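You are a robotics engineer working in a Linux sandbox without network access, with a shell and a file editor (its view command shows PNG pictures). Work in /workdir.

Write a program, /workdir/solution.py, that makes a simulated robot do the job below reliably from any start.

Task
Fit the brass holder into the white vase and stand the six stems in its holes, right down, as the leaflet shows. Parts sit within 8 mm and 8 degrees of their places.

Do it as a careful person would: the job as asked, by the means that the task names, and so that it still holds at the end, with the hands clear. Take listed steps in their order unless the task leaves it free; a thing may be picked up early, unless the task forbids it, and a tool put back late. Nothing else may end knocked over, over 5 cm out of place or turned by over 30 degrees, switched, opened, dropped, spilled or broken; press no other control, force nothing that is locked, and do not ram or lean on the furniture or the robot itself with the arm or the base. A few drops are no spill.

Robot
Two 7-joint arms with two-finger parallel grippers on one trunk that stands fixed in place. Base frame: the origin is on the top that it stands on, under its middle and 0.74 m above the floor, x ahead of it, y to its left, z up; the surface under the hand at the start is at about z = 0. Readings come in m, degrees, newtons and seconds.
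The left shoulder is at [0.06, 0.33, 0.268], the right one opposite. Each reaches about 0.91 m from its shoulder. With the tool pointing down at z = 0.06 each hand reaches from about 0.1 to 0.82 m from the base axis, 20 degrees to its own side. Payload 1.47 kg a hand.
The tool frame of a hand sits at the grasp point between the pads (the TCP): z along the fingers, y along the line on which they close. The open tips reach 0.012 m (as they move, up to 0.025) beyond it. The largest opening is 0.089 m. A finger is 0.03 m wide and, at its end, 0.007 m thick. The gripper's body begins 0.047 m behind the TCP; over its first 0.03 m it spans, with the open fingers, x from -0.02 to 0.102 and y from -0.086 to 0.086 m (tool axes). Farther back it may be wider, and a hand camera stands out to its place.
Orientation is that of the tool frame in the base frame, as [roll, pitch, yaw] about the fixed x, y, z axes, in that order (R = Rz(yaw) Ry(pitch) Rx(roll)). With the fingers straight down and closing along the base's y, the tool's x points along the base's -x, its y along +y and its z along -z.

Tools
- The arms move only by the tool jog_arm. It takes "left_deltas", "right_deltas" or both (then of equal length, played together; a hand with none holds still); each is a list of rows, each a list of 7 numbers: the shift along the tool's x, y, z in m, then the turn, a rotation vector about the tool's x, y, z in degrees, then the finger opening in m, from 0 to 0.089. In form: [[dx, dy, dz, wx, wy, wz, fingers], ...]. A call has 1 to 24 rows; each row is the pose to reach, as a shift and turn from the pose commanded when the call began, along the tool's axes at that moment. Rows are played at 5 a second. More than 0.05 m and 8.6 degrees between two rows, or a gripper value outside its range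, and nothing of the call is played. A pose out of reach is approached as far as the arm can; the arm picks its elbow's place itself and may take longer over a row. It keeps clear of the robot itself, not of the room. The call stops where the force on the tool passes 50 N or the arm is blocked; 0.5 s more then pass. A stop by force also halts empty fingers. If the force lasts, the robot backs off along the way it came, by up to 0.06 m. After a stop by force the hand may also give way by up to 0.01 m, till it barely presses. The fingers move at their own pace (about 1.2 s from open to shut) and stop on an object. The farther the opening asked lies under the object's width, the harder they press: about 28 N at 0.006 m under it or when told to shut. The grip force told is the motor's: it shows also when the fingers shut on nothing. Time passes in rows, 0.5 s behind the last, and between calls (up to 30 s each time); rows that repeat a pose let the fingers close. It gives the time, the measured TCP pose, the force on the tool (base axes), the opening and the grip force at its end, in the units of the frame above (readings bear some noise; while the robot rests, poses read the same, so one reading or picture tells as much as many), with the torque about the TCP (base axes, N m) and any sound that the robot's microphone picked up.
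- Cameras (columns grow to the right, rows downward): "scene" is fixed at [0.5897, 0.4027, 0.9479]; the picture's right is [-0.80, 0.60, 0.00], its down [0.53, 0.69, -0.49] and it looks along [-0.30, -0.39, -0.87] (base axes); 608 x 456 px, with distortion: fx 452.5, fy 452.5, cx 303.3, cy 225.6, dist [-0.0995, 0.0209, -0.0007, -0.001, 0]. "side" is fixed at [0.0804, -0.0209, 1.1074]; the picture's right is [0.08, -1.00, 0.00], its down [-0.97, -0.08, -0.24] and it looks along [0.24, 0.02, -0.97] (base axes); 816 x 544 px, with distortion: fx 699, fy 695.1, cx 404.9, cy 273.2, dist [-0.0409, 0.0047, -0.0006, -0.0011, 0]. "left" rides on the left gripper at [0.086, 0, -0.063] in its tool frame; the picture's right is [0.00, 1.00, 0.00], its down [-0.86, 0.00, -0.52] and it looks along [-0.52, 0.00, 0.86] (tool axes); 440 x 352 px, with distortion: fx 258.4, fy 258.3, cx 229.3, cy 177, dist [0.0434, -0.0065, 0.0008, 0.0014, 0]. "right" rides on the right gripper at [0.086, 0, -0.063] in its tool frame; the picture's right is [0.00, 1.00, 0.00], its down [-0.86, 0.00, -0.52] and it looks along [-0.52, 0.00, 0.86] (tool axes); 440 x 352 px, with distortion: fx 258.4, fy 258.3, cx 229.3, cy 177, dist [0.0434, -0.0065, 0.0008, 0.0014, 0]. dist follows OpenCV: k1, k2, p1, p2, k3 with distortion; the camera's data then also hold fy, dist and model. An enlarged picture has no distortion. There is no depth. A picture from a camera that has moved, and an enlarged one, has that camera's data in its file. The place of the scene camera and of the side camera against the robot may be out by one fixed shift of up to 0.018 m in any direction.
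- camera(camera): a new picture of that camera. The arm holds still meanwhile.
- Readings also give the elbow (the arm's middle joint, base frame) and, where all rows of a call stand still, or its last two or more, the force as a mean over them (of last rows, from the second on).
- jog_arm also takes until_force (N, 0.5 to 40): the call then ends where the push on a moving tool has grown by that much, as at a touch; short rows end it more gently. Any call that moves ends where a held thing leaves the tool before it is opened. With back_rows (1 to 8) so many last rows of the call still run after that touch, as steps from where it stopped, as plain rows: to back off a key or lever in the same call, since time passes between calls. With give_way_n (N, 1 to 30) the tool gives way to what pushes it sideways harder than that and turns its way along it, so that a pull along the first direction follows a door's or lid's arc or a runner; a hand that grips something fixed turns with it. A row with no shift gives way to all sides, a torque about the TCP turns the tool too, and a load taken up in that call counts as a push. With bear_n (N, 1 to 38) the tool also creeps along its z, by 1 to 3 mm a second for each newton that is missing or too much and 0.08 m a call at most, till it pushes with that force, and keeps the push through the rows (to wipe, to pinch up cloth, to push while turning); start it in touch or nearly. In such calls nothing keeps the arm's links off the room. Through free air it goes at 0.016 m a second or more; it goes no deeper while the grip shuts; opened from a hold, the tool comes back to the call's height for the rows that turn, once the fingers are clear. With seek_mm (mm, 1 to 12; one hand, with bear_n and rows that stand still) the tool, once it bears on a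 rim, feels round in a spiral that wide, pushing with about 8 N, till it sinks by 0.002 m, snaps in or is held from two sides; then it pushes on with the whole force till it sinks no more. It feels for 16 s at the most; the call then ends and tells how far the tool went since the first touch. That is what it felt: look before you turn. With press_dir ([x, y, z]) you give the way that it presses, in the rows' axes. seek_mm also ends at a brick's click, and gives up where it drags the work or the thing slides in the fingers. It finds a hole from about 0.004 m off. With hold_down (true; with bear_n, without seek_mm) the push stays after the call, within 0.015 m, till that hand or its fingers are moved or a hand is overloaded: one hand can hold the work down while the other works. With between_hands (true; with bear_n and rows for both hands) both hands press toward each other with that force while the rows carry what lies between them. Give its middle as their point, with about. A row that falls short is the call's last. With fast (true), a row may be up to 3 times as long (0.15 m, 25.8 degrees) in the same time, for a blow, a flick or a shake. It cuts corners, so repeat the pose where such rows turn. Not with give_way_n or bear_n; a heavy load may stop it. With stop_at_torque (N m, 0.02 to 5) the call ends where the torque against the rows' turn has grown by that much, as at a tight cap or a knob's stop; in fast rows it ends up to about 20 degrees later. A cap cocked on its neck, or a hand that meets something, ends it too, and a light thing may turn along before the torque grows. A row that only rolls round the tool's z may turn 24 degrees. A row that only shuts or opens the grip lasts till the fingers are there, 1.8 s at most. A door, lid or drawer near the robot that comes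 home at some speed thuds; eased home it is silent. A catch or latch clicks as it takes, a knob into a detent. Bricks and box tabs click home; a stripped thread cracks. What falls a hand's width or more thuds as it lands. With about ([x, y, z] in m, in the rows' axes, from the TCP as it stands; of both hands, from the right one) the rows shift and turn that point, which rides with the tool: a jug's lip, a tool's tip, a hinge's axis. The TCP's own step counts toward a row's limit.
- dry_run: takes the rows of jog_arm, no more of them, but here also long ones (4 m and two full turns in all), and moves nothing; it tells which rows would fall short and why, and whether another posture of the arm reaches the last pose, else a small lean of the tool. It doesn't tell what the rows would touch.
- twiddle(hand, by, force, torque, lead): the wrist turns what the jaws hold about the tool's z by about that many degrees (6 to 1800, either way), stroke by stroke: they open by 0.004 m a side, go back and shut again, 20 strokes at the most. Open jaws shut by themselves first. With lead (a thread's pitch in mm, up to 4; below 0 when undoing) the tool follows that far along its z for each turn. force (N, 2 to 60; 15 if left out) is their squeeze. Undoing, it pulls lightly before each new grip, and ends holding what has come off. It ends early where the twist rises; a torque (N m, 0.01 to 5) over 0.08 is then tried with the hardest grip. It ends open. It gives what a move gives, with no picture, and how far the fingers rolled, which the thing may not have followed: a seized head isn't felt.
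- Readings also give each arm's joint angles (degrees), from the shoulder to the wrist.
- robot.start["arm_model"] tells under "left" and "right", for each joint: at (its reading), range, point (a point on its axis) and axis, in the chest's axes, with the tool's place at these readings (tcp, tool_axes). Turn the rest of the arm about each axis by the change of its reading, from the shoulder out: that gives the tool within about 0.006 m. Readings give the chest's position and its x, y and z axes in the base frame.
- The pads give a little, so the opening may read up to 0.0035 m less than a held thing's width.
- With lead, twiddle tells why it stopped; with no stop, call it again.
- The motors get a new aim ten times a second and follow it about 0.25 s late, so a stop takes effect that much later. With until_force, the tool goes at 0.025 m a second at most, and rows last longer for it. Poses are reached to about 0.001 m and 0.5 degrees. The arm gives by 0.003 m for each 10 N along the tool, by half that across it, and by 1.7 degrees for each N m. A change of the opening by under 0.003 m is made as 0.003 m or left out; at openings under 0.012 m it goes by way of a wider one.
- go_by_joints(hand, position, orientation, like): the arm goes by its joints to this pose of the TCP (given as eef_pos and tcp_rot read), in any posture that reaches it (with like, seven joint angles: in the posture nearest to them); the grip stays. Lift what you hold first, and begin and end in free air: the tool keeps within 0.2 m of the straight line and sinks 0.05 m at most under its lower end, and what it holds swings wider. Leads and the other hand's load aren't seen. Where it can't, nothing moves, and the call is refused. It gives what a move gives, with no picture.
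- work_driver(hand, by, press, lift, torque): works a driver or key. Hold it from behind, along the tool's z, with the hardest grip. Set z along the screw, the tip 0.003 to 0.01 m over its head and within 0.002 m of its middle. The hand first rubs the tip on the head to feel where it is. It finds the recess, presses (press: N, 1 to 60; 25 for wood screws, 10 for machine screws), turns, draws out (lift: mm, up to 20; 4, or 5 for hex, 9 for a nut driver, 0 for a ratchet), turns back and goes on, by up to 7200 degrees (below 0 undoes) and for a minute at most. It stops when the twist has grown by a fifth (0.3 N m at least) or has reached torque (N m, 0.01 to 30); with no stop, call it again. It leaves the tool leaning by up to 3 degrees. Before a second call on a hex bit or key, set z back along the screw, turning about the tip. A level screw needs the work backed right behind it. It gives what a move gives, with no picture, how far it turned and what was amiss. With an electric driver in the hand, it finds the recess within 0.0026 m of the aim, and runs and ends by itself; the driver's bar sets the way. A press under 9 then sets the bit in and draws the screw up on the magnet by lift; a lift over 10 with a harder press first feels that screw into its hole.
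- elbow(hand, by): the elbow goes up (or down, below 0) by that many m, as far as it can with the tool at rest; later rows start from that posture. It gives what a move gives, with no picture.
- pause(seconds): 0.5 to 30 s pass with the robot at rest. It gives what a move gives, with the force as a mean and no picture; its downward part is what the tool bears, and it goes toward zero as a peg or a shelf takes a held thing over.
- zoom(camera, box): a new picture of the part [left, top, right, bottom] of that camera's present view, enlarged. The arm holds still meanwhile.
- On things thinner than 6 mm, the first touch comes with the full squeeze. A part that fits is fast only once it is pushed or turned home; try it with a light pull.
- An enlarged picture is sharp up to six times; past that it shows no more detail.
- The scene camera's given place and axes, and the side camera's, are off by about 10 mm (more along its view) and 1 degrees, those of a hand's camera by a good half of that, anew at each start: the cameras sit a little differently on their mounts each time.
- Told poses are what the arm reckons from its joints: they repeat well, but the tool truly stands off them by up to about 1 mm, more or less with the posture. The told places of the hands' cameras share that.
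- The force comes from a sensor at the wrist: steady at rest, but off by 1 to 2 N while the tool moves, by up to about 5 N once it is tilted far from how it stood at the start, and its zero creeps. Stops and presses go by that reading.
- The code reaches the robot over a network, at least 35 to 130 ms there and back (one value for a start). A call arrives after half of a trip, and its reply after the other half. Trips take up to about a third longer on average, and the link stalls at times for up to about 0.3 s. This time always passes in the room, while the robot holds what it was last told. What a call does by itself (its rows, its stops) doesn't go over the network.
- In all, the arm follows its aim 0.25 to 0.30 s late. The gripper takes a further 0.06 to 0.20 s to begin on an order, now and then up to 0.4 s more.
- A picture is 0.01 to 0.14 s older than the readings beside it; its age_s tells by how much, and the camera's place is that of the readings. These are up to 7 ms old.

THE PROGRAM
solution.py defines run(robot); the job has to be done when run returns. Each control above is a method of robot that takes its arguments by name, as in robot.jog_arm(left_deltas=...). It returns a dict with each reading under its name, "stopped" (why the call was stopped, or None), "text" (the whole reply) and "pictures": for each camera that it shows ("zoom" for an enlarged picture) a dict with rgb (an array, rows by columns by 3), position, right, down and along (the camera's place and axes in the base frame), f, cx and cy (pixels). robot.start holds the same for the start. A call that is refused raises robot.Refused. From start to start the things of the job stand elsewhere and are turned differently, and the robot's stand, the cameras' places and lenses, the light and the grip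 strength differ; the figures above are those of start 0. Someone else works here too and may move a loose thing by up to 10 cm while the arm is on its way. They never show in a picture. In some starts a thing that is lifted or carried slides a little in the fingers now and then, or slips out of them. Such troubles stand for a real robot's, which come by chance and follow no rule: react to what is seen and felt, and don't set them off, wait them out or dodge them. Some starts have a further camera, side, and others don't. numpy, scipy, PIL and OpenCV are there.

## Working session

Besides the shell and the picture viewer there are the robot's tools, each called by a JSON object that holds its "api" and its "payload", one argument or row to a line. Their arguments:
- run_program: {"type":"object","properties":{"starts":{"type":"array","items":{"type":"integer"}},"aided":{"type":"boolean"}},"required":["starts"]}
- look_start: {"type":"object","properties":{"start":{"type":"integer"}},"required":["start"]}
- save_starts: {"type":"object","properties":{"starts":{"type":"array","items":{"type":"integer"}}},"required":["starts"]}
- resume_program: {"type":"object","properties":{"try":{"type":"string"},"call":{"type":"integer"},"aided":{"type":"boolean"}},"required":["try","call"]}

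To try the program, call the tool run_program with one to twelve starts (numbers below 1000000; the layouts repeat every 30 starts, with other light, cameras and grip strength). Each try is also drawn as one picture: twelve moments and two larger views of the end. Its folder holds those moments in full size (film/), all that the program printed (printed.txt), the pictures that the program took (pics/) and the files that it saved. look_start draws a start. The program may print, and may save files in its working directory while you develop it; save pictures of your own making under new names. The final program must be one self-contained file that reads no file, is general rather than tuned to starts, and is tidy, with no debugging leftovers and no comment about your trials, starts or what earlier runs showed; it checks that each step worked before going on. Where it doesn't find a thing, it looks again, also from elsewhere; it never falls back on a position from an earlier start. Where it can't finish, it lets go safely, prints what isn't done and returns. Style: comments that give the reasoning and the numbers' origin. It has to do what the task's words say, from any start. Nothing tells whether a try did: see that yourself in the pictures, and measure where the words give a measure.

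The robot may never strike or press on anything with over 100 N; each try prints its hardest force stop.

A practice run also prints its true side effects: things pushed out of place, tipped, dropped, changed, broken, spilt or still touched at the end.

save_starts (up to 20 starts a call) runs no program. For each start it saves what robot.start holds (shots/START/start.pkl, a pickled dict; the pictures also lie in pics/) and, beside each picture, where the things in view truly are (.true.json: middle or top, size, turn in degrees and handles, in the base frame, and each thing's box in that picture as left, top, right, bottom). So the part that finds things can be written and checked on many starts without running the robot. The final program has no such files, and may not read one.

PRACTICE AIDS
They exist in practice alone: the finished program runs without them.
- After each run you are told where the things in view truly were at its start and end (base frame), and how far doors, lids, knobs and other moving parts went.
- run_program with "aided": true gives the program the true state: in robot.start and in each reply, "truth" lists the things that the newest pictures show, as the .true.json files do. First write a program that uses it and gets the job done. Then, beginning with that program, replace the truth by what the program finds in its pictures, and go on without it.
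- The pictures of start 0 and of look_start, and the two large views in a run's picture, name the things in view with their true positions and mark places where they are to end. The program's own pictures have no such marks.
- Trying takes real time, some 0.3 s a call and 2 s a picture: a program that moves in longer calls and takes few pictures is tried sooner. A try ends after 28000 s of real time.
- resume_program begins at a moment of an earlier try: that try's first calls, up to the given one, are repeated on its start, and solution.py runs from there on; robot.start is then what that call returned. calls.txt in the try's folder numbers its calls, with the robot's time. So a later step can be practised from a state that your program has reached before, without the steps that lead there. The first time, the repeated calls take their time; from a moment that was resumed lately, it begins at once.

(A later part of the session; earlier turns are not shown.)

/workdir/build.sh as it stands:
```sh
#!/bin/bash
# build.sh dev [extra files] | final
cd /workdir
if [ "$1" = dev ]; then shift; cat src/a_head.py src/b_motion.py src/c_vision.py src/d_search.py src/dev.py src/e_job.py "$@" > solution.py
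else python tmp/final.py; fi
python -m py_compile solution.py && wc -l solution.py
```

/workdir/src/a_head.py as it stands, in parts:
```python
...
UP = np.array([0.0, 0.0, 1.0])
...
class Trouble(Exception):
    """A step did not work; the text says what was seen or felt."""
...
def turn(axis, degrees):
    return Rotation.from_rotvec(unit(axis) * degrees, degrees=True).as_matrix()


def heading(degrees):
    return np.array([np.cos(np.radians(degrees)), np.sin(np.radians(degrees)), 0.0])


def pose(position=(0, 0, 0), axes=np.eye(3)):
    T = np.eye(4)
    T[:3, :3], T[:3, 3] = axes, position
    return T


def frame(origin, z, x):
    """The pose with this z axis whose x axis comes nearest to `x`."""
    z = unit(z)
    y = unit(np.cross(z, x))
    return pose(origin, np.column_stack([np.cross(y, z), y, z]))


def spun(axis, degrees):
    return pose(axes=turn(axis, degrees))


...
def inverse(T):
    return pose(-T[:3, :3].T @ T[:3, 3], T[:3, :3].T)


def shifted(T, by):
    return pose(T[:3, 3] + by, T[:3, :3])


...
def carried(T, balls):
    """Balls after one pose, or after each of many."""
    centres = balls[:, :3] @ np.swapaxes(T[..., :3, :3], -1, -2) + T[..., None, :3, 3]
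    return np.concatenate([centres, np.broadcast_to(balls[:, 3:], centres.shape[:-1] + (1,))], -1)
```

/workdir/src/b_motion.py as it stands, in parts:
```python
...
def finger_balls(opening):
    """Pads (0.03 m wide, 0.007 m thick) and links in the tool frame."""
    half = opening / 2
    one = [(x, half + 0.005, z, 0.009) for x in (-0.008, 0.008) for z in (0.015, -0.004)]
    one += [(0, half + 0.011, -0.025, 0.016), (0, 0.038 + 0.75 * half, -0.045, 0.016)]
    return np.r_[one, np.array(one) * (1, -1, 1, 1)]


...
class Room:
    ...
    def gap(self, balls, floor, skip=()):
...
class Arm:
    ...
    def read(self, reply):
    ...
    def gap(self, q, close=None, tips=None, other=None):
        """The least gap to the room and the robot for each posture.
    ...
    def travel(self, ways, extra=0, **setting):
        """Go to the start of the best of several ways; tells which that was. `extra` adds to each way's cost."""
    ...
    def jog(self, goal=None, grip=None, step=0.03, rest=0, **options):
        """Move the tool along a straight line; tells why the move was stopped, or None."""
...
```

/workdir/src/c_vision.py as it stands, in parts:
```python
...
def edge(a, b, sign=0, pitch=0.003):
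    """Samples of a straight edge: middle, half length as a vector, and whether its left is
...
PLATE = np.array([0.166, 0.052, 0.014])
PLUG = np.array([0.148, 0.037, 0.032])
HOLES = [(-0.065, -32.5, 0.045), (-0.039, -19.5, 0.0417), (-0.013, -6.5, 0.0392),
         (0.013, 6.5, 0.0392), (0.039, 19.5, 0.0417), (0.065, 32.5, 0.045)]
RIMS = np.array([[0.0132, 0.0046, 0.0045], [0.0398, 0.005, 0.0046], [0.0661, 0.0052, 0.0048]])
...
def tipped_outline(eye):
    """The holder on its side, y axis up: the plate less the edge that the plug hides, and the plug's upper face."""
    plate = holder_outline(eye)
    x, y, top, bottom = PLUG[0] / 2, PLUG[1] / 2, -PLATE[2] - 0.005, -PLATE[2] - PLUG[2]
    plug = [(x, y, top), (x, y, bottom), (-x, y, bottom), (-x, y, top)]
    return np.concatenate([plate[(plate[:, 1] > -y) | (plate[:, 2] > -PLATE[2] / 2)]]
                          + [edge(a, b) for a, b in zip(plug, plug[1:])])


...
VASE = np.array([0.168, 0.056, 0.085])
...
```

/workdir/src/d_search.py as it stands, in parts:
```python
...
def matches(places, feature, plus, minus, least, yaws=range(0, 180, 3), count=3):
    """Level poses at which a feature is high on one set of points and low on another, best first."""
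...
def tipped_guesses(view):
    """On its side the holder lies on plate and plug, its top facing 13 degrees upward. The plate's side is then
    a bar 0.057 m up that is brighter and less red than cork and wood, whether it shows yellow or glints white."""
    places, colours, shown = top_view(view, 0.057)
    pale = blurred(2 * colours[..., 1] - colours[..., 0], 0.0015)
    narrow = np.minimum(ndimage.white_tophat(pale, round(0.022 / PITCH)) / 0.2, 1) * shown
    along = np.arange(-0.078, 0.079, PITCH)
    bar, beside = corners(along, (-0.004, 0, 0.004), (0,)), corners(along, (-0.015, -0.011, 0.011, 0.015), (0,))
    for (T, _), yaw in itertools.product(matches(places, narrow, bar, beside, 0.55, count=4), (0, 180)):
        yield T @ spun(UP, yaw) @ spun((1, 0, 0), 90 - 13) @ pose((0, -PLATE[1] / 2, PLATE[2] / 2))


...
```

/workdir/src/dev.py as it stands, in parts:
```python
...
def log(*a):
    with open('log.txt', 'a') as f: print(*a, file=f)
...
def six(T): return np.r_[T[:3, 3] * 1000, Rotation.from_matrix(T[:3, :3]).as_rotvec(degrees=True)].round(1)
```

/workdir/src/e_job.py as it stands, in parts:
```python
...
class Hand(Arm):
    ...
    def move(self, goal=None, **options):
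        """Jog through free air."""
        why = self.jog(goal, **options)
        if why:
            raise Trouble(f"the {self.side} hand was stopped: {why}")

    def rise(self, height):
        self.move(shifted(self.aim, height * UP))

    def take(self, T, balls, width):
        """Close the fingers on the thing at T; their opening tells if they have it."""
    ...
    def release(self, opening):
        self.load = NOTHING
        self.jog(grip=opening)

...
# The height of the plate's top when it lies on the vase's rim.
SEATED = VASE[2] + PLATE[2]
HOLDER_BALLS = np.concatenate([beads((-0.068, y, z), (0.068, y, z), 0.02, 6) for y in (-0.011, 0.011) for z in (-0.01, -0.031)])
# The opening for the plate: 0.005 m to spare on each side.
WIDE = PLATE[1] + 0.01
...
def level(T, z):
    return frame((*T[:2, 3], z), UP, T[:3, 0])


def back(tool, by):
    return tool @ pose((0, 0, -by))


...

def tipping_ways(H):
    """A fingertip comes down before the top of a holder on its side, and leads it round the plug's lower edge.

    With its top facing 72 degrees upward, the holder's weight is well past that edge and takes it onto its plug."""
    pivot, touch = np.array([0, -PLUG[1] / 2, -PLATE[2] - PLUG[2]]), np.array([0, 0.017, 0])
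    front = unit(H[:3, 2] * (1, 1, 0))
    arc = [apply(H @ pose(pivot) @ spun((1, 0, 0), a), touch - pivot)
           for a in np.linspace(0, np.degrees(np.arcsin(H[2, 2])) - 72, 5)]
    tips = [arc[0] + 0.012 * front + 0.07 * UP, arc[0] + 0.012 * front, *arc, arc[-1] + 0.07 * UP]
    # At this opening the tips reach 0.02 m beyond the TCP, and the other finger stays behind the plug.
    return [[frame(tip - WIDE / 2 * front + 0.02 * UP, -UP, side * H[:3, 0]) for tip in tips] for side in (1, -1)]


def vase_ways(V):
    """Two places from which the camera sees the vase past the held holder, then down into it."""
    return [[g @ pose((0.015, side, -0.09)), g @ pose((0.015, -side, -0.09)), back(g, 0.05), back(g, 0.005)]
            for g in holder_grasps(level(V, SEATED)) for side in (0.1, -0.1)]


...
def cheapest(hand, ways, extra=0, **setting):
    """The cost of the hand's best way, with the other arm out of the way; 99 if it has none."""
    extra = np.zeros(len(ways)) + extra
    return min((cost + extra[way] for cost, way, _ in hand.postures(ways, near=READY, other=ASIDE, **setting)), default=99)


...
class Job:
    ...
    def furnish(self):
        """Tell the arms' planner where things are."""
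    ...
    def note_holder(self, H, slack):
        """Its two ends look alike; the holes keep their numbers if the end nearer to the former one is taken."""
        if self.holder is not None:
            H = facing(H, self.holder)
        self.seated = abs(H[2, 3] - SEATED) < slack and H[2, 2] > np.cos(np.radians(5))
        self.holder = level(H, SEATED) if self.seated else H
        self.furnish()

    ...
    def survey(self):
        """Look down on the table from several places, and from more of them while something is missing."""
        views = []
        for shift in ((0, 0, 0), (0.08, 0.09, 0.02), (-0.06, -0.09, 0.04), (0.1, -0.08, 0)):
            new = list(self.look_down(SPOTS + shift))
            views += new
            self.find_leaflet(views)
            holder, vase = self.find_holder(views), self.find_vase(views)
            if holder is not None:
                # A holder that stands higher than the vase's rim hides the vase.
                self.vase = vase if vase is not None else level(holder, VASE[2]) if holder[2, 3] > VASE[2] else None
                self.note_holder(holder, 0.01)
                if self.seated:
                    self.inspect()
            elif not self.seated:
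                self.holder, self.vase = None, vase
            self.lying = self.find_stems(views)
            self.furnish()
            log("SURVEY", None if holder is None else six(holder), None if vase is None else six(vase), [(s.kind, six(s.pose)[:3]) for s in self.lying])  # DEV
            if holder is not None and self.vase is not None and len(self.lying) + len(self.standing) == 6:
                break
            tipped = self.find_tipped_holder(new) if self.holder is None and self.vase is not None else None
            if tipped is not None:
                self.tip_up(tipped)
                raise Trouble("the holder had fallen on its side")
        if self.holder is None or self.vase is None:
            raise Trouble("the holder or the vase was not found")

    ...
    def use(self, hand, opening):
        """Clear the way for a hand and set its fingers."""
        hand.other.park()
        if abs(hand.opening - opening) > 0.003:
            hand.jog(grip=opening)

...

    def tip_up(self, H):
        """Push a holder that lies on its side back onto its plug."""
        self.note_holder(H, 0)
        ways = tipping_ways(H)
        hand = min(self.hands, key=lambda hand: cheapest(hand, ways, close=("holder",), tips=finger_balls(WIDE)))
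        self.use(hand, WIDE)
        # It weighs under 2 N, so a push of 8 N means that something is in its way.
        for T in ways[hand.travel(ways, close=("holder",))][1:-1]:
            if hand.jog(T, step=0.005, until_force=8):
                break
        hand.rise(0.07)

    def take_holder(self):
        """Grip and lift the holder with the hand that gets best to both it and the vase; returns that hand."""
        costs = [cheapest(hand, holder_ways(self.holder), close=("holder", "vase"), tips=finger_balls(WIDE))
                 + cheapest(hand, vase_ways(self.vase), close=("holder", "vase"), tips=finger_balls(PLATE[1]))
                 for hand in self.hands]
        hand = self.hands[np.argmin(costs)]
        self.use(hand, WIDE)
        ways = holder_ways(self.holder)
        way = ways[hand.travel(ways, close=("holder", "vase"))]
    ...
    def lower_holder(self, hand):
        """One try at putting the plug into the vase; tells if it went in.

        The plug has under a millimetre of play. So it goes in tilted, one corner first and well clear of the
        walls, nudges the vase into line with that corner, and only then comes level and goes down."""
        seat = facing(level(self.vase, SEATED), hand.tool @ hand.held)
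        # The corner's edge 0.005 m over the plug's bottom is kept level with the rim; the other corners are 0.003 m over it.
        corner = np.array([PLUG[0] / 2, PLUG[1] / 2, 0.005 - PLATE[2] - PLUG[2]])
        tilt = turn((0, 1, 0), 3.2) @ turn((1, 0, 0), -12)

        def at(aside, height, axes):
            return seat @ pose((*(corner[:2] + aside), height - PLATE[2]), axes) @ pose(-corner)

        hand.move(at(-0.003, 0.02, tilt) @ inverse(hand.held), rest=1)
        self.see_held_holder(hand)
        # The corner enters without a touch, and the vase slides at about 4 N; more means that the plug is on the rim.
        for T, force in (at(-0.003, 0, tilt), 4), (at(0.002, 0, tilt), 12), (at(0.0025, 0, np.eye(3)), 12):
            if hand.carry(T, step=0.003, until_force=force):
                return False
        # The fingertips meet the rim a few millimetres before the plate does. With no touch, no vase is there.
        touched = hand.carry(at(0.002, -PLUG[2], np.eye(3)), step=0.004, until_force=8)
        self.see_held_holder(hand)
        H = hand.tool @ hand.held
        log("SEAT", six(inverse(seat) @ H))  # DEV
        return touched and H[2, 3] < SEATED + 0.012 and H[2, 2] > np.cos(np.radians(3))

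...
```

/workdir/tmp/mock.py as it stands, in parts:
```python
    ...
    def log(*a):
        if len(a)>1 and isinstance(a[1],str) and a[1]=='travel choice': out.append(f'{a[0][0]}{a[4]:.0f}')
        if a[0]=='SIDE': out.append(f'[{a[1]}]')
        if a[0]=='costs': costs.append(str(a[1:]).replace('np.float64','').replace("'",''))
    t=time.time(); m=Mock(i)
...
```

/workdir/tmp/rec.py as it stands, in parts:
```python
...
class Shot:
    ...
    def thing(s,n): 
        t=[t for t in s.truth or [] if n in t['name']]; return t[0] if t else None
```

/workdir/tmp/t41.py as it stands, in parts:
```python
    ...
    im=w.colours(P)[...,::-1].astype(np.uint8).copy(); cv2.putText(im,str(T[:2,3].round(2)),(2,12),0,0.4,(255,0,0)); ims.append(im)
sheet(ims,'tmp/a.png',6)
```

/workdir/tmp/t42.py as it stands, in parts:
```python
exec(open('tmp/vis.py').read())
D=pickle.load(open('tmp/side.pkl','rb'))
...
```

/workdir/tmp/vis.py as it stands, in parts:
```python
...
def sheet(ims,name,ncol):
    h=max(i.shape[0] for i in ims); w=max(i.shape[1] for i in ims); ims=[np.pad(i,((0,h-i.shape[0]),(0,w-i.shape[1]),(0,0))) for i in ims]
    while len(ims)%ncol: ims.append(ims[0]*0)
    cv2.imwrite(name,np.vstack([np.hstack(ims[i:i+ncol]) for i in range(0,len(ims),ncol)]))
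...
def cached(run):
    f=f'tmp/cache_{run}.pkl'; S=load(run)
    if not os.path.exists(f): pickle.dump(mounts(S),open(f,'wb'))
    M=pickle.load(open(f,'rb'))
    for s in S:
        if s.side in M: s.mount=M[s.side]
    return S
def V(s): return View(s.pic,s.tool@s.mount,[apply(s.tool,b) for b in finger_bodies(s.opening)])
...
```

{"api": "run_program", "payload": {
  "starts": [301,302,310,311,312,313,314,315,316,317],
  "aided": true
}}

```text
start 301: the program ran to its end; ended at 160 s after 94 calls; force stops 0; side effects: none; picture: runs/024_start301/film.png
truly, at the start (base frame, m): white vase middle [0.437, -0.191, 0.043], turned -1.0 degrees; brass stem holder middle [0.333, -0.547, 0.032], turned 30.0 degrees; yellow drumstick flower middle [0.283, 0.337, 0.036], turned -77.0 degrees; long eucalyptus sprig middle [0.329, 0.28, 0.036], turned -77.0 degrees; short eucalyptus sprig middle [0.315, 0.195, 0.036], turned -77.0 degrees; yellow drumstick flower middle [0.33, 0.132, 0.036], turned -77.0 degrees; long eucalyptus sprig middle [0.358, -0.319, 0.036], turned -97.0 degrees; short eucalyptus sprig middle [0.315, -0.399, 0.036], turned -97.0 degrees; vase parts board middle [0.337, 0.246, 0.02], turned -77.0 degrees; vase leaflet middle [0.644, -0.127, 0.133], turned -90.0 degrees; vase fittings board middle [0.346, -0.418, 0.02], turned -97.0 degrees
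truly, at the end (base frame, m): white vase middle [0.437, -0.191, 0.043], turned -1.0 degrees; brass stem holder middle [0.371, -0.626, 0.023], turned 24.0 degrees; yellow drumstick flower middle [0.283, 0.337, 0.036], turned -77.0 degrees; long eucalyptus sprig middle [0.329, 0.28, 0.036], turned -77.0 degrees; short eucalyptus sprig middle [0.315, 0.195, 0.036], turned -77.0 degrees; yellow drumstick flower middle [0.33, 0.132, 0.036], turned -77.0 degrees; long eucalyptus sprig middle [0.358, -0.319, 0.036], turned -97.0 degrees; short eucalyptus sprig middle [0.315, -0.399, 0.036], turned -97.0 degrees; vase fittings board middle [0.346, -0.418, 0.02], turned -97.0 degrees
Trouble: what the right hand held has slipped out.
Trouble: laid on its side.

start 302: the program ran to its end; ended at 358 s after 200 calls; force stops 0; side effects: none; picture: runs/024_start302/film.png
truly, at the start (base frame, m): white vase middle [0.425, -0.174, 0.043], turned 172.0 degrees; brass stem holder middle [0.305, -0.555, 0.031], turned 130.0 degrees; yellow drumstick flower middle [0.288, 0.278, 0.036], turned -80.0 degrees; long eucalyptus sprig middle [0.331, 0.22, 0.036], turned -80.0 degrees; short eucalyptus sprig middle [0.313, 0.135, 0.036], turned -80.0 degrees; yellow drumstick flower middle [0.325, 0.071, 0.036], turned -80.0 degrees; long eucalyptus sprig middle [0.347, -0.314, 0.036], turned -91.0 degrees; short eucalyptus sprig middle [0.313, -0.398, 0.036], turned -91.0 degrees; vase leaflet middle [0.645, -0.139, 0.133], turned -90.0 degrees; vase parts board middle [0.337, 0.185, 0.02], turned -80.0 degrees; vase fittings board middle [0.345, -0.414, 0.02], turned -91.0 degrees
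truly, at the end (base frame, m): white vase middle [0.425, -0.174, 0.043], turned 172.0 degrees; brass stem holder middle [0.275, -0.541, 0.032], turned 179.0 degrees; yellow drumstick flower middle [0.288, 0.278, 0.036], turned -80.0 degrees; long eucalyptus sprig middle [0.331, 0.22, 0.036], turned -80.0 degrees; short eucalyptus sprig middle [0.313, 0.135, 0.036], turned -80.0 degrees; yellow drumstick flower middle [0.325, 0.071, 0.036], turned -80.0 degrees; long eucalyptus sprig middle [0.347, -0.314, 0.036], turned -91.0 degrees; short eucalyptus sprig middle [0.313, -0.398, 0.036], turned -91.0 degrees; vase fittings board middle [0.345, -0.414, 0.02], turned -91.0 degrees
Trouble: laid on its side.
Trouble: the holder had fallen on its side.
Trouble: the holder had fallen on its side.
Trouble: the holder had fallen on its side.
Trouble: the holder had fallen on its side.

start 310: the program ran to its end; ended at 108 s after 69 calls; force stops 0; side effects: none; picture: runs/024_start310/film.png
truly, at the start (base frame, m): white vase middle [0.354, -0.25, 0.043], turned 166.0 degrees; brass stem holder middle [0.401, -0.572, 0.032], turned -41.0 degrees; yellow drumstick flower middle [0.246, 0.232, 0.036], turned -71.0 degrees; long eucalyptus sprig middle [0.298, 0.181, 0.036], turned -71.0 degrees; short eucalyptus sprig middle [0.293, 0.095, 0.036], turned -71.0 degrees; yellow drumstick flower middle [0.315, 0.033, 0.036], turned -71.0 degrees; long eucalyptus sprig middle [0.365, -0.38, 0.036], turned -103.0 degrees; short eucalyptus sprig middle [0.315, -0.456, 0.036], turned -103.0 degrees; vase fittings board middle [0.344, -0.478, 0.02], turned -103.0 degrees; vase parts board middle [0.31, 0.148, 0.02], turned -71.0 degrees;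 vase leaflet middle [0.64, -0.253, 0.133], turned -91.0 degrees
truly, at the end (base frame, m): white vase middle [0.354, -0.25, 0.043], turned 166.0 degrees; brass stem holder middle [0.361, -0.617, 0.032], turned -38.0 degrees; yellow drumstick flower middle [0.246, 0.232, 0.036], turned -71.0 degrees; long eucalyptus sprig middle [0.298, 0.181, 0.036], turned -71.0 degrees; short eucalyptus sprig middle [0.293, 0.095, 0.036], turned -71.0 degrees; yellow drumstick flower middle [0.315, 0.033, 0.036], turned -71.0 degrees; long eucalyptus sprig middle [0.365, -0.38, 0.036], turned -103.0 degrees; short eucalyptus sprig middle [0.315, -0.456, 0.036], turned -103.0 degrees; vase fittings board middle [0.344, -0.478, 0.02], turned -103.0 degrees
Trouble: what the right hand held has slipped out.

start 311: the program ran to its end; ended at 166 s after 100 calls; force stops 0; side effects: none; picture: runs/024_start311/film.png
truly, at the start (base frame, m): white vase middle [0.304, -0.024, 0.043], turned -165.0 degrees; brass stem holder middle [0.359, -0.524, 0.032], turned 74.0 degrees; yellow drumstick flower middle [0.294, 0.32, 0.036], turned -81.0 degrees; long eucalyptus sprig middle [0.336, 0.261, 0.036], turned -81.0 degrees; short eucalyptus sprig middle [0.317, 0.177, 0.036], turned -81.0 degrees; yellow drumstick flower middle [0.327, 0.113, 0.036], turned -81.0 degrees; long eucalyptus sprig middle [0.328, -0.286, 0.036], turned -87.0 degrees; short eucalyptus sprig middle [0.301, -0.373, 0.036], turned -87.0 degrees; vase parts board middle [0.342, 0.227, 0.02], turned -81.0 degrees; vase leaflet middle [0.64, -0.051, 0.133], turned -92.0 degrees
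truly, at the end (base frame, m): white vase middle [0.304, -0.024, 0.043], turned -165.0 degrees; brass stem holder middle [0.374, -0.55, 0.029], turned 98.0 degrees; yellow drumstick flower middle [0.294, 0.32, 0.036], turned -81.0 degrees; long eucalyptus sprig middle [0.336, 0.261, 0.036], turned -81.0 degrees; short eucalyptus sprig middle [0.317, 0.177, 0.036], turned -81.0 degrees; yellow drumstick flower middle [0.327, 0.113, 0.036], turned -81.0 degrees; long eucalyptus sprig middle [0.328, -0.286, 0.036], turned -87.0 degrees; short eucalyptus sprig middle [0.301, -0.373, 0.036], turned -87.0 degrees; vase fittings board middle [0.334, -0.386, 0.02], turned -87.0 degrees
Trouble: laid on its side.
Trouble: the holder had fallen on its side.

start 312: the program ran to its end; ended at 169 s after 101 calls; force stops 0; side effects: none; picture: runs/024_start312/film.png
truly, at the start (base frame, m): white vase middle [0.432, -0.052, 0.043], turned 154.0 degrees; brass stem holder middle [0.316, -0.478, 0.032], turned -74.0 degrees; yellow drumstick flower middle [0.297, 0.317, 0.036], turned -88.0 degrees; long eucalyptus sprig middle [0.331, 0.253, 0.036], turned -88.0 degrees; short eucalyptus sprig middle [0.302, 0.172, 0.036], turned -88.0 degrees; yellow drumstick flower middle [0.305, 0.107, 0.036], turned -88.0 degrees; long eucalyptus sprig middle [0.355, -0.272, 0.036], turned -108.0 degrees; short eucalyptus sprig middle [0.298, -0.343, 0.036], turned -108.0 degrees; vase leaflet middle [0.645, -0.091, 0.133], turned -89.0 degrees; vase fittings board middle [0.325, -0.367, 0.02], turned -108.0 degrees; vase parts board middle [0.333, 0.218, 0.02], turned -88.0 degrees
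truly, at the end (base frame, m): white vase middle [0.432, -0.052, 0.043], turned 154.0 degrees; brass stem holder middle [0.354, -0.503, 0.032], turned -65.0 degrees; yellow drumstick flower middle [0.297, 0.317, 0.036], turned -88.0 degrees; long eucalyptus sprig middle [0.331, 0.253, 0.036], turned -88.0 degrees; short eucalyptus sprig middle [0.302, 0.172, 0.036], turned -88.0 degrees; yellow drumstick flower middle [0.305, 0.107, 0.036], turned -88.0 degrees; long eucalyptus sprig middle [0.355, -0.272, 0.036], turned -108.0 degrees; short eucalyptus sprig middle [0.299, -0.343, 0.036], turned -108.0 degrees; vase fittings board middle [0.325, -0.367, 0.02], turned -108.0 degrees
Trouble: laid on its side.
Trouble: the holder had fallen on its side.

start 313: the program ran to its end; ended at 204 s after 125 calls; force stops 0; side effects: none; picture: runs/024_start313/film.png
truly, at the start (base frame, m): white vase middle [0.37, -0.182, 0.043], turned 33.0 degrees; brass stem holder middle [0.309, -0.544, 0.032], turned -12.0 degrees; yellow drumstick flower middle [0.291, 0.252, 0.036], turned -81.0 degrees; long eucalyptus sprig middle [0.333, 0.192, 0.036], turned -81.0 degrees; short eucalyptus sprig middle [0.313, 0.108, 0.036], turned -81.0 degrees; yellow drumstick flower middle [0.323, 0.044, 0.036], turned -81.0 degrees; long eucalyptus sprig middle [0.364, -0.343, 0.036], turned -90.0 degrees; short eucalyptus sprig middle [0.332, -0.428, 0.036], turned -90.0 degrees; vase parts board middle [0.339, 0.158, 0.02], turned -81.0 degrees; vase fittings board middle [0.365, -0.443, 0.02], turned -90.0 degrees; vase leaflet middle [0.642, -0.147, 0.133], turned -88.0 degrees
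truly, at the end (base frame, m): white vase middle [0.37, -0.182, 0.043], turned 33.0 degrees; brass stem holder middle [0.288, -0.516, 0.032], turned 6.0 degrees; yellow drumstick flower middle [0.291, 0.252, 0.036], turned -81.0 degrees; long eucalyptus sprig middle [0.333, 0.192, 0.036], turned -81.0 degrees; short eucalyptus sprig middle [0.313, 0.108, 0.036], turned -81.0 degrees; yellow drumstick flower middle [0.323, 0.044, 0.036], turned -81.0 degrees; long eucalyptus sprig middle [0.364, -0.343, 0.036], turned -90.0 degrees; short eucalyptus sprig middle [0.332, -0.428, 0.036], turned -90.0 degrees; vase fittings board middle [0.365, -0.443, 0.02], turned -90.0 degrees
Trouble: laid on its side.
Trouble: the holder had fallen on its side.
Trouble: what the right hand held has slipped out.

start 314: the program ran to its end; ended at 487 s after 228 calls; force stops 0; side effects: none; picture: runs/024_start314/film.png
truly, at the start (base frame, m): white vase middle [0.404, -0.081, 0.043], turned 166.0 degrees; brass stem holder middle [0.294, -0.503, 0.032], turned 175.0 degrees; yellow drumstick flower middle [0.322, 0.343, 0.036], turned -99.0 degrees; long eucalyptus sprig middle [0.344, 0.274, 0.036], turned -99.0 degrees; short eucalyptus sprig middle [0.299, 0.2, 0.036], turned -99.0 degrees; yellow drumstick flower middle [0.29, 0.136, 0.036], turned -99.0 degrees; long eucalyptus sprig middle [0.32, -0.313, 0.036], turned -97.0 degrees; short eucalyptus sprig middle [0.277, -0.393, 0.036], turned -97.0 degrees; vase leaflet middle [0.65, -0.064, 0.133], turned -89.0 degrees; vase parts board middle [0.339, 0.239, 0.02], turned -99.0 degrees; vase fittings board middle [0.308, -0.412, 0.02], turned -97.0 degrees
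truly, at the end (base frame, m): white vase middle [0.404, -0.081, 0.043], turned 166.0 degrees; brass stem holder middle [0.277, -0.579, 0.023], turned 177.0 degrees; yellow drumstick flower middle [0.322, 0.343, 0.036], turned -99.0 degrees; long eucalyptus sprig middle [0.344, 0.274, 0.036], turned -99.0 degrees; short eucalyptus sprig middle [0.299, 0.2, 0.036], turned -99.0 degrees; yellow drumstick flower middle [0.29, 0.136, 0.036], turned -99.0 degrees; long eucalyptus sprig middle [0.32, -0.313, 0.036], turned -97.0 degrees; short eucalyptus sprig middle [0.277, -0.393, 0.036], turned -97.0 degrees; vase fittings board middle [0.308, -0.412, 0.02], turned -97.0 degrees
Trouble: laid on its side.
Trouble: the holder or the vase was not found.
Trouble: the holder had fallen on its side.

start 315: the program ran to its end; ended at 314 s after 176 calls; force stops 0; side effects: none; picture: runs/024_start315/film.png
truly, at the start (base frame, m): white vase middle [0.371, -0.099, 0.043], turned -82.0 degrees; brass stem holder middle [0.315, -0.475, 0.032], turned -29.0 degrees; yellow drumstick flower middle [0.308, 0.338, 0.036], turned -86.0 degrees; long eucalyptus sprig middle [0.345, 0.276, 0.036], turned -86.0 degrees; short eucalyptus sprig middle [0.318, 0.193, 0.036], turned -86.0 degrees; yellow drumstick flower middle [0.323, 0.129, 0.036], turned -86.0 degrees; long eucalyptus sprig middle [0.343, -0.293, 0.036], turned -103.0 degrees; short eucalyptus sprig middle [0.292, -0.369, 0.036], turned -103.0 degrees; vase leaflet middle [0.614, -0.167, 0.133], turned -90.0 degrees; vase parts board middle [0.348, 0.241, 0.02], turned -86.0 degrees; vase fittings board middle [0.321, -0.391, 0.02], turned -103.0 degrees
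truly, at the end (base frame, m): white vase middle [0.371, -0.099, 0.043], turned -82.0 degrees; brass stem holder middle [0.303, -0.519, 0.032], turned -13.0 degrees; yellow drumstick flower middle [0.308, 0.338, 0.036], turned -86.0 degrees; long eucalyptus sprig middle [0.345, 0.276, 0.036], turned -86.0 degrees; short eucalyptus sprig middle [0.318, 0.193, 0.036], turned -86.0 degrees; yellow drumstick flower middle [0.323, 0.129, 0.036], turned -86.0 degrees; long eucalyptus sprig middle [0.343, -0.293, 0.036], turned -103.0 degrees; short eucalyptus sprig middle [0.294, -0.355, 0.022], turned 98.0 degrees; vase fittings board middle [0.321, -0.39, 0.02], turned -103.0 degrees
Trouble: laid on its side.
Trouble: the holder had fallen on its side.
Trouble: the holder had fallen on its side.
Trouble: the holder had fallen on its side.

start 316: the program ran to its end; ended at 634 s after 339 calls; force stops 0; side effects: none; picture: runs/024_start316/film.png
truly, at the start (base frame, m): white vase middle [0.362, -0.097, 0.043], turned -2.0 degrees; brass stem holder middle [0.337, -0.576, 0.03], turned 46.0 degrees; yellow drumstick flower middle [0.306, 0.265, 0.036], turned -81.0 degrees; long eucalyptus sprig middle [0.348, 0.206, 0.036], turned -81.0 degrees; short eucalyptus sprig middle [0.328, 0.122, 0.036], turned -81.0 degrees; yellow drumstick flower middle [0.338, 0.058, 0.036], turned -81.0 degrees; long eucalyptus sprig middle [0.354, -0.323, 0.036], turned -84.0 degrees; short eucalyptus sprig middle [0.331, -0.411, 0.036], turned -84.0 degrees; vase parts board middle [0.354, 0.171, 0.02], turned -81.0 degrees; vase leaflet middle [0.644, -0.084, 0.133], turned -89.0 degrees; vase fittings board middle [0.365, -0.422, 0.02], turned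 -84.0 degrees
truly, at the end (base frame, m): white vase middle [0.362, -0.097, 0.043], turned -2.0 degrees; brass stem holder middle [0.397, -0.724, 0.023], turned 40.0 degrees; yellow drumstick flower middle [0.306, 0.265, 0.036], turned -81.0 degrees; long eucalyptus sprig middle [0.348, 0.206, 0.036], turned -81.0 degrees; short eucalyptus sprig middle [0.328, 0.122, 0.036], turned -81.0 degrees; yellow drumstick flower middle [0.338, 0.058, 0.036], turned -81.0 degrees; long eucalyptus sprig middle [0.354, -0.323, 0.036], turned -84.0 degrees; short eucalyptus sprig middle [0.331, -0.411, 0.036], turned -84.0 degrees; vase fittings board middle [0.365, -0.422, 0.02], turned -84.0 degrees
Trouble: the holder is not between the fingers.
Trouble: laid on its side.
Trouble: the holder had fallen on its side.
Trouble: the holder had fallen on its side.
Trouble: the holder had fallen on its side.
Trouble: the holder had fallen on its side.
Trouble: the holder had fallen on its side.
Trouble: the holder had fallen on its side.
Trouble: the holder had fallen on its side.
Trouble: the holder had fallen on its side.

start 317: the program ran to its end; ended at 155 s after 96 calls; force stops 0; side effects: none; picture: runs/024_start317/film.png
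truly, at the start (base frame, m): white vase middle [0.348, -0.081, 0.043], turned -19.0 degrees; brass stem holder middle [0.337, -0.507, 0.032], turned 28.0 degrees; yellow drumstick flower middle [0.286, 0.27, 0.036], turned -73.0 degrees; long eucalyptus sprig middle [0.336, 0.217, 0.036], turned -73.0 degrees; short eucalyptus sprig middle [0.328, 0.131, 0.036], turned -73.0 degrees; yellow drumstick flower middle [0.347, 0.069, 0.036], turned -73.0 degrees; long eucalyptus sprig middle [0.364, -0.311, 0.036], turned -91.0 degrees; short eucalyptus sprig middle [0.33, -0.395, 0.036], turned -91.0 degrees; vase parts board middle [0.346, 0.184, 0.02], turned -73.0 degrees; vase leaflet middle [0.649, -0.093, 0.133], turned -90.0 degrees; vase fittings board middle [0.363, -0.411, 0.02], turned -91.0 degrees
truly, at the end (base frame, m): white vase middle [0.348, -0.081, 0.043], turned -19.0 degrees; brass stem holder middle [0.348, -0.495, 0.032], turned 29.0 degrees; yellow drumstick flower middle [0.286, 0.27, 0.036], turned -73.0 degrees; long eucalyptus sprig middle [0.336, 0.217, 0.036], turned -73.0 degrees; short eucalyptus sprig middle [0.328, 0.131, 0.036], turned -73.0 degrees; yellow drumstick flower middle [0.347, 0.069, 0.036], turned -73.0 degrees; long eucalyptus sprig middle [0.364, -0.311, 0.036], turned -91.0 degrees; short eucalyptus sprig middle [0.33, -0.395, 0.036], turned -91.0 degrees; vase fittings board middle [0.363, -0.411, 0.02], turned -91.0 degrees
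Trouble: laid on its side.
Trouble: the holder had fallen on its side.
```

```bash
cd /workdir && for r in 302 315 316 314; do echo $r; grep -h "TIPPED\|TROUBLE\|stopped" runs/024_start$r/log.txt | sed 's/np.float64//; s/array//; s/ m \[.*op/ op/' | cut -c1-190; done
```

```text
302
right jog t 51.0 [ 0.2804 -0.5561  0.053 ] err [-0.6 -0.2  6. ] f [-0.2, -1.0, -2.0] opped in row 11 (right hand): the force on the tool changed by as much as was asked; the commanded pose n
TROUBLE hook side
TROUBLE laid on its side
TIPPED [ 289.2 -541.6   39.1   26.6   87.1  131.1] 0.88 (([ 289.1, -541.5,   39.4,   26.4,   86.6,  131.3]), (22.0))
TROUBLE the holder had fallen on its side
TIPPED [ 239.1 -634.5   34.9   70.7  -18.1  -22.3] 0.95 (([ 238.2, -635.5,   28.9,   74. ,  -18.3,  -23.1]), (14.0))
TROUBLE the holder had fallen on its side
TIPPED [ 245.1 -623.4   37.3   70.7  -16.8  -23.9] 0.95 (([ 243.2, -624.7,   28.4,   73.8,  -18.2,  -23. ]), (15.0))
TROUBLE the holder had fallen on its side
TIPPED [ 267.4 -600.7   30.9   74.7   -5.6   -6.6] 0.9 (([ 267.1, -599.9,   28.1,   75.8,   -4.9,   -6.9]), (14.0))
TROUBLE the holder had fallen on its side
right jog t 355.2 [ 0.2762 -0.5421  0.0584] err [ 0.3 -0.   3.4] f [0.5, 0.4, 0.1] opped in row 5 (right hand): the force on the tool changed by as much as was asked; the commanded pose now 
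315
right jog t 50.2 [ 0.3006 -0.4741  0.0547] err [-0.6  0.6  6.9] f [-0.3, 0.6, 1.1] opped in row 10 (right hand): the force on the tool changed by as much as was asked; the commanded pose now
TROUBLE hook side
TROUBLE laid on its side
TIPPED [ 300.  -454.6   38.1    1.9  109.6  140.2] 0.88 (([ 300.5, -457.6,   37. ,    2.5,  110.2,  140. ]), (14.0))
TROUBLE the holder had fallen on its side
TIPPED [ 293.4 -577.5   23.9   81.3   -3.1   -7.8] 0.95 (([ 294.1, -581.1,   28.6,   75.6,   -4.5,   -6.1]), (14.0))
TROUBLE the holder had fallen on its side
TIPPED [ 291.3 -568.2   26.7   82.3   -9.1  -10.9] 0.96 (([ 291.2, -572.8,   28.5,   75.4,   -8.4,  -11.1]), (14.0))
TROUBLE the holder had fallen on its side
right jog t 311.7 [ 0.3032 -0.5187  0.0575] err [-0.6  0.1  3.2] f [0.0, -0.1, -2.0] opped in row 5 (right hand): the force on the tool changed by as much as was asked; the commanded pose no
316
right jog t 34.7 [ 0.3379 -0.5813  0.0703] err [ 0.6 -2.5 14.6] f [-0.4, 0.2, 1.5] opped in row 4 (right hand): the force on the tool changed by as much as was asked; the commanded pose now 
TROUBLE the holder is not between the fingers
TROUBLE hook side
TROUBLE laid on its side
TIPPED [ 325.  -638.3   28.3   32.   -89.6 -115.3] 0.66 (([ 337.5, -659.4,   19. ,   80.9,   29.4,   30.8]), (5.0))
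TIPPED [ 346.3   61.2   40.6    7.8 -116.7 -125.7] 0.73 (([ 362.8, -152.8,   32.6,   67. ,   -0.6,   -1.9]), (23.0))
TIPPED [ 325.3 -639.8   27.6   31.6  -90.1 -114.8] 0.9 (([ 325.9, -639.2,   28.2,   31.5,  -89.8, -115. ]), (14.0))
TROUBLE the holder had fallen on its side
TIPPED [ 332.9 -646.4   29.    32.3  -89.5 -115.3] 0.92 (([ 333.1, -647.1,   28.1,   31.5,  -89.6, -115.2]), (14.0))
TROUBLE the holder had fallen on its side
TIPPED [ 338.  -654.7   28.1   31.8  -89.7 -115.4] 0.85 (([ 339.2, -655.9,   28.1,   31.1,  -89.9, -115.1]), (14.0))
TROUBLE the holder had fallen on its side
TIPPED [ 345.  -662.8   28.7   32.8  -89.3 -115.2] 0.9 (([ 346.2, -664.5,   28.2,   32.1,  -89.7, -115.1]), (14.0))
TROUBLE the holder had fallen on its side
TIPPED [ 354.1 -674.1   28.6   32.8  -89.6 -114.7] 0.87 (([ 354.3, -673.6,   28.4,   31.8,  -89.6, -114.6]), (14.0))
TROUBLE the holder had fallen on its side
TIPPED [ 360.  -680.5   28.2   32.6  -89.2 -114.9] 0.85 (([ 361.2, -681.6,   28.2,   31.9,  -89.3, -114.9]), (14.0))
TROUBLE the holder had fallen on its side
TIPPED [ 366.7 -688.7   27.2   31.9  -89.9 -114.4] 0.91 (([ 367.2, -688.8,   27.9,   31.9,  -89.3, -114.7]), (14.0))
TROUBLE the holder had fallen on its side
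TIPPED [ 373.3 -697.    28.2   32.6  -89.5 -114.6] 0.83 (([ 374.8, -698.4,   28.5,   31.4,  -89.7, -114.1]), (14.0))
TROUBLE the holder had fallen on its side
314
right jog t 51.0 [ 0.2782 -0.5271  0.053 ] err [0.3 0.4 5.9] f [-0.1, 0.0, -0.6] opped in row 10 (right hand): the force on the tool changed by as much as was asked; the commanded pose now l
TROUBLE hook side
TROUBLE laid on its side
TIPPED [ 275.4 -522.6   38.8   -1.3   87.5  155. ] 0.46 (([ 288.9, -559.6,   28.6,   67. ,   -1.8,   -0.4]), (23.0))
TIPPED [329.6 331.9  35.9  90.4  -6.5  -7.6] 0 None
TIPPED [ 274.4 -531.7   36.7   -0.   115.8  136.4] 0.48 (([ 286.9, -560.3,   39.6,   64.6,   -3.2,    0.5]), (25.0))
TIPPED [276.8 148.9  37.1   6.4 106.6 133.7] 0.42 (([298. , 117.1,  38.1,  81.8,  -5.9,  -7.9]), (8.0))
TIPPED [304.6 146.   25.3   5.1 109.1 129.9] 0.45 (([296. , 117.7,  37.5,  81.7,  -6.3,  -7.6]), (8.0))
TROUBLE the holder or the vase was not found
TIPPED [335.5 333.7  32.9  75.5  -5.7  -7.6] 0 None
TIPPED [ 275.7 -531.7   36.2    0.6  113.9  138.6] 0.85 (([ 275.8, -523.5,   43.7,   -4.1,   85.9,  154.8]), (32.0))
TROUBLE the holder had fallen on its side
right jog t 484.4 [ 0.2765 -0.5785  0.0573] err [ 0.6 -0.1  5.6] f [-0.2, 0.2, 0.7] opped in row 5 (right hand): the force on the tool changed by as much as was asked; the commanded pose now
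```

```bash
cd /workdir && export OMP_NUM_THREADS=1 OPENBLAS_NUM_THREADS=1 && cat > tmp/t43.py <<'E'
exec(open('tmp/vis.py').read())
ims=[]
for run in sys.argv[1:]:
    S=cached(run); sv=[s for s in S if s.tag=='survey' and abs((s.tool@s.mount)[2,3]-0.3)<0.02]
    row=[]
    for s in sv[1::2][:5]:
        im=V(s).rgb[...,::-1].astype(np.uint8)[:300].copy(); t=s.thing('holder'); cv2.putText(im,run[-3:]+' '+(str(t['centre'])+' '+str(t.get('tilt')) if t else ''),(2,12),0,0.45,(255,0,0)); row.append(cv2.resize(im,None,fx=.75,fy=.75,interpolation=cv2.INTER_AREA))
    ims+=row+[row[0]*0]*(5-len(row))
sheet(ims,'tmp/a.png',5)
E
python tmp/t43.py 024_start302 024_start315 024_start316 024_start314
```

```text
(no output)
```

View /workdir/tmp/a.png

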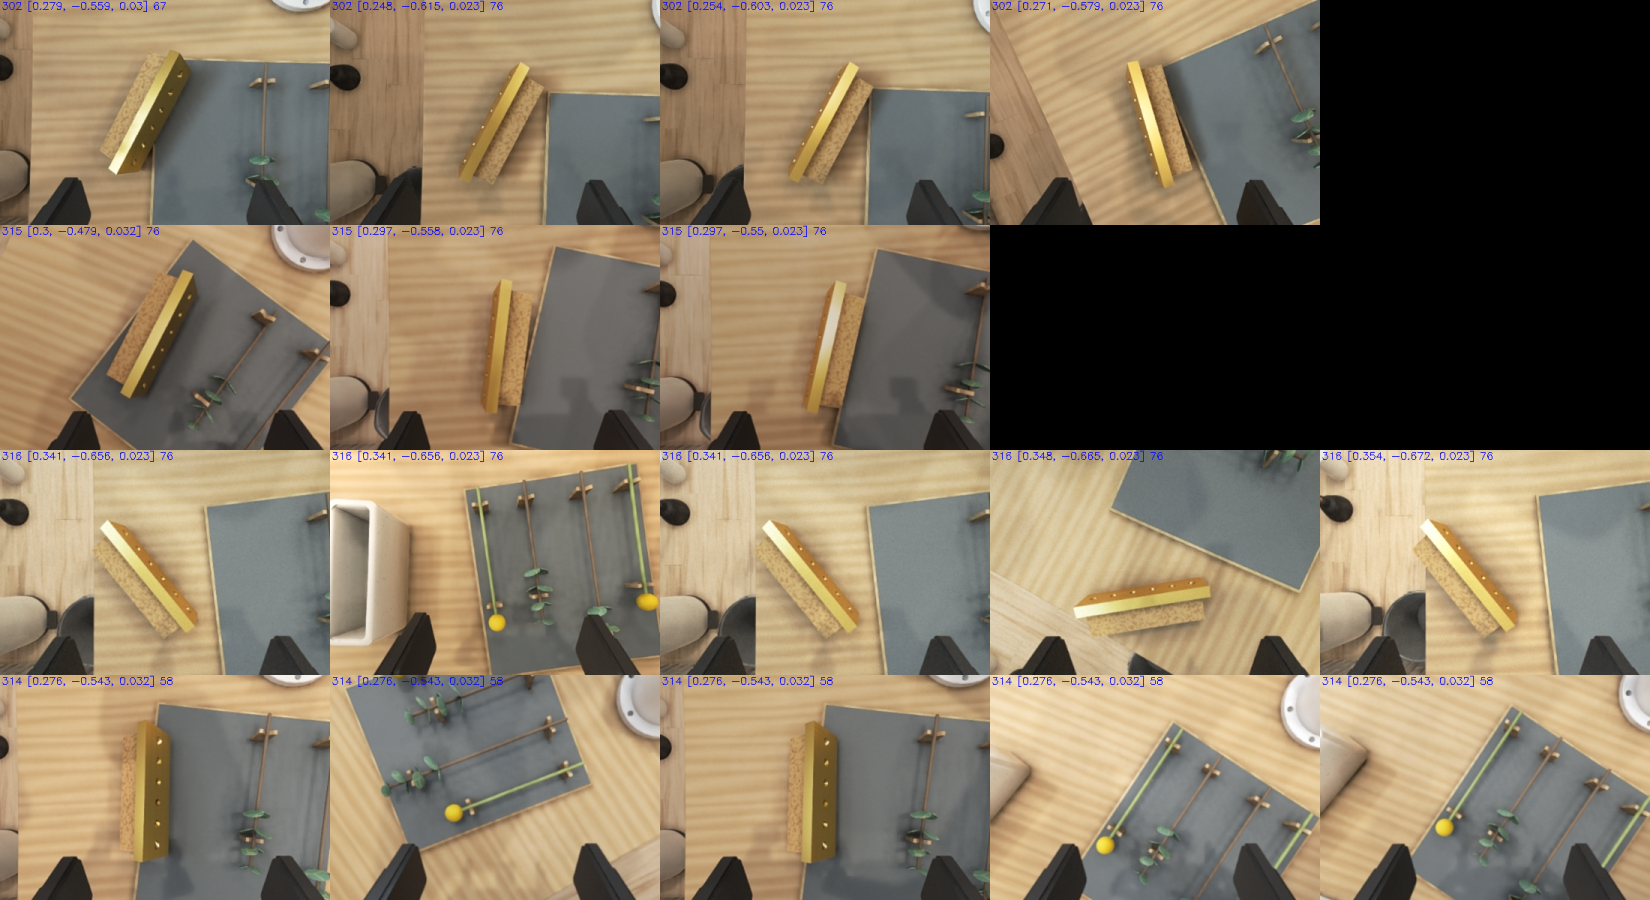

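```bash
cd /workdir && export OMP_NUM_THREADS=1 OPENBLAS_NUM_THREADS=1 && python - <<'E'
s=open('src/e_job.py').read()
def rep(a,b):
    global s
    assert s.count(a)==1,a
    s=s.replace(a,b)
a=s.index('def tipping_ways'); b=s.index('def vase_ways')
s=s[:a]+'''def tipped_ways(H):
    """Down over a holder on its side, to grip it across plate and plug; the fingertips end 0.007 m above its middle."""
    grasps = [H @ frame((0, 0.029, -HEIGHT / 2), (0, -1, 0), (x, 0, 0)) for x in (1, -1)]
    return [[back(g, 0.09), g, shifted(g, 0.09 * UP)] for g in grasps]


def righting_way(H, grasp):
    """How a holder that is gripped on its side comes to stand at H. Pushed from lying flat it would only slide.

    It is set on the plug's edge 48 degrees from upright. The fingers open by 0.01 m, and the tip on its top leads it
    on to 18 degrees, from where its weight takes it; meanwhile the hand comes upright, from under the plug."""
    def about(point, degrees):
        return pose(point) @ spun((1, 0, 0), degrees) @ inverse(pose(point))

    pivot, tip = (0, -PLUG[1] / 2, -HEIGHT), (0, 0.007, 0)
    down = H @ about(pivot, 48) @ grasp
    push = [H @ about(pivot, 48 - 30 * s) @ about(tip, 72 * s) @ pose(-0.005 * UP) @ grasp for s in np.linspace(0, 1, 4)]
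    return [shifted(down, 0.09 * UP), shifted(down, 0.012 * UP), down, *push, shifted(push[-1], 0.07 * UP)]


'''+s[b:]
a=s.index('    def tip_up'); b=s.index('    def take_holder')
s=s[:a]+'''    def right_holder(self, H):
        """Stand a holder that lies on its side on the table by the vase, as far as can be from the stems' boards."""
        self.note_holder(H, 0)
        ways = tipped_ways(H)
        hand = min(self.hands, key=lambda hand: cheapest(hand, ways, close=("holder",), tips=finger_balls(WIDE)))
        self.use(hand, WIDE)
        _, grasp, lifted = ways[hand.travel(ways, close=("holder",))]
        hand.move(back(grasp, 0.04))
        if hand.jog(grasp, step=0.01, until_force=6):
            hand.rise(0.08)
            raise Trouble("the holder is not between the fingers")
        hand.take(H, HOLDER_BALLS, HEIGHT)
        self.holder = None
        self.furnish()
        hand.move(lifted)
        places = [level(self.vase, HEIGHT) @ pose(reach * heading(way), turn(UP, yaw))
                  for reach in (0.12, 0.17) for way in range(0, 360, 30) for yaw in range(0, 180, 30)]
        room = self.room.gap(carried(np.array(places), HOLDER_BALLS), -1)
        best = np.argsort(-room)[:8].repeat(2)
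        ways = [righting_way(places[i] @ spun(UP, 180 * n), inverse(hand.held)) for n, i in enumerate(best)]
        way = ways[hand.travel(ways, 50 * (room.max() - room[best]), close=(), tips=finger_balls(HEIGHT + 0.01))]
        log("RIGHTING", room[best].round(3), six(way[2]))  # DEV
        hand.move(way[1])
        hand.jog(way[2], step=0.004, until_force=4)
        hand.release(HEIGHT + 0.01)
        # It weighs under 2 N, so a push of 8 N means that something is in its way.
        for T in way[3:-1]:
            if hand.jog(T, step=0.005, until_force=8):
                break
        hand.rise(0.07)

'''+s[b:]
rep('self.tip_up(tipped)','self.right_holder(tipped)')
rep('''SEATED = VASE[2] + PLATE[2]
''','''SEATED = VASE[2] + PLATE[2]
''')
open('src/e_job.py','w').write(s)
s=open('src/c_vision.py').read()
rep('''PLUG = np.array([0.148, 0.037, 0.032])
''','''PLUG = np.array([0.148, 0.037, 0.032])
HEIGHT = PLATE[2] + PLUG[2]
''')
rep('-PLATE[2] - 0.005, -PLATE[2] - PLUG[2]','-PLATE[2] - 0.005, -HEIGHT')
open('src/c_vision.py','w').write(s)
s=open('src/e_job.py').read()
rep('0.005 - PLATE[2] - PLUG[2]','0.005 - HEIGHT')
open('src/e_job.py','w').write(s)
s=open('src/d_search.py').read()
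rep('''    """On its side the holder lies on plate and plug, its top facing 13 degrees upward. The plate's side is then
    a bar 0.057 m up that is brighter and less red than cork and wood, whether it shows yellow or glints white."""''',
'''    """On its side the holder's top faces 13 degrees upward, or 28 with the plate on a board's edge. The plate's side
    is then a bar 0.057 m up that is brighter and less red than cork and wood, whether it shows yellow or glints white."""''')
rep('''    for (T, _), yaw in itertools.product(matches(places, narrow, bar, beside, 0.55, count=4), (0, 180)):
        yield T @ spun(UP, yaw) @ spun((1, 0, 0), 90 - 13) @''','''    for (T, _), yaw, rise in itertools.product(matches(places, narrow, bar, beside, 0.55, count=4), (0, 180), (13, 28)):
        yield T @ spun(UP, yaw) @ spun((1, 0, 0), 90 - rise) @''')
open('src/d_search.py','w').write(s)
E
./build.sh dev src/hook_side.py
```

```text
1592 solution.py
```

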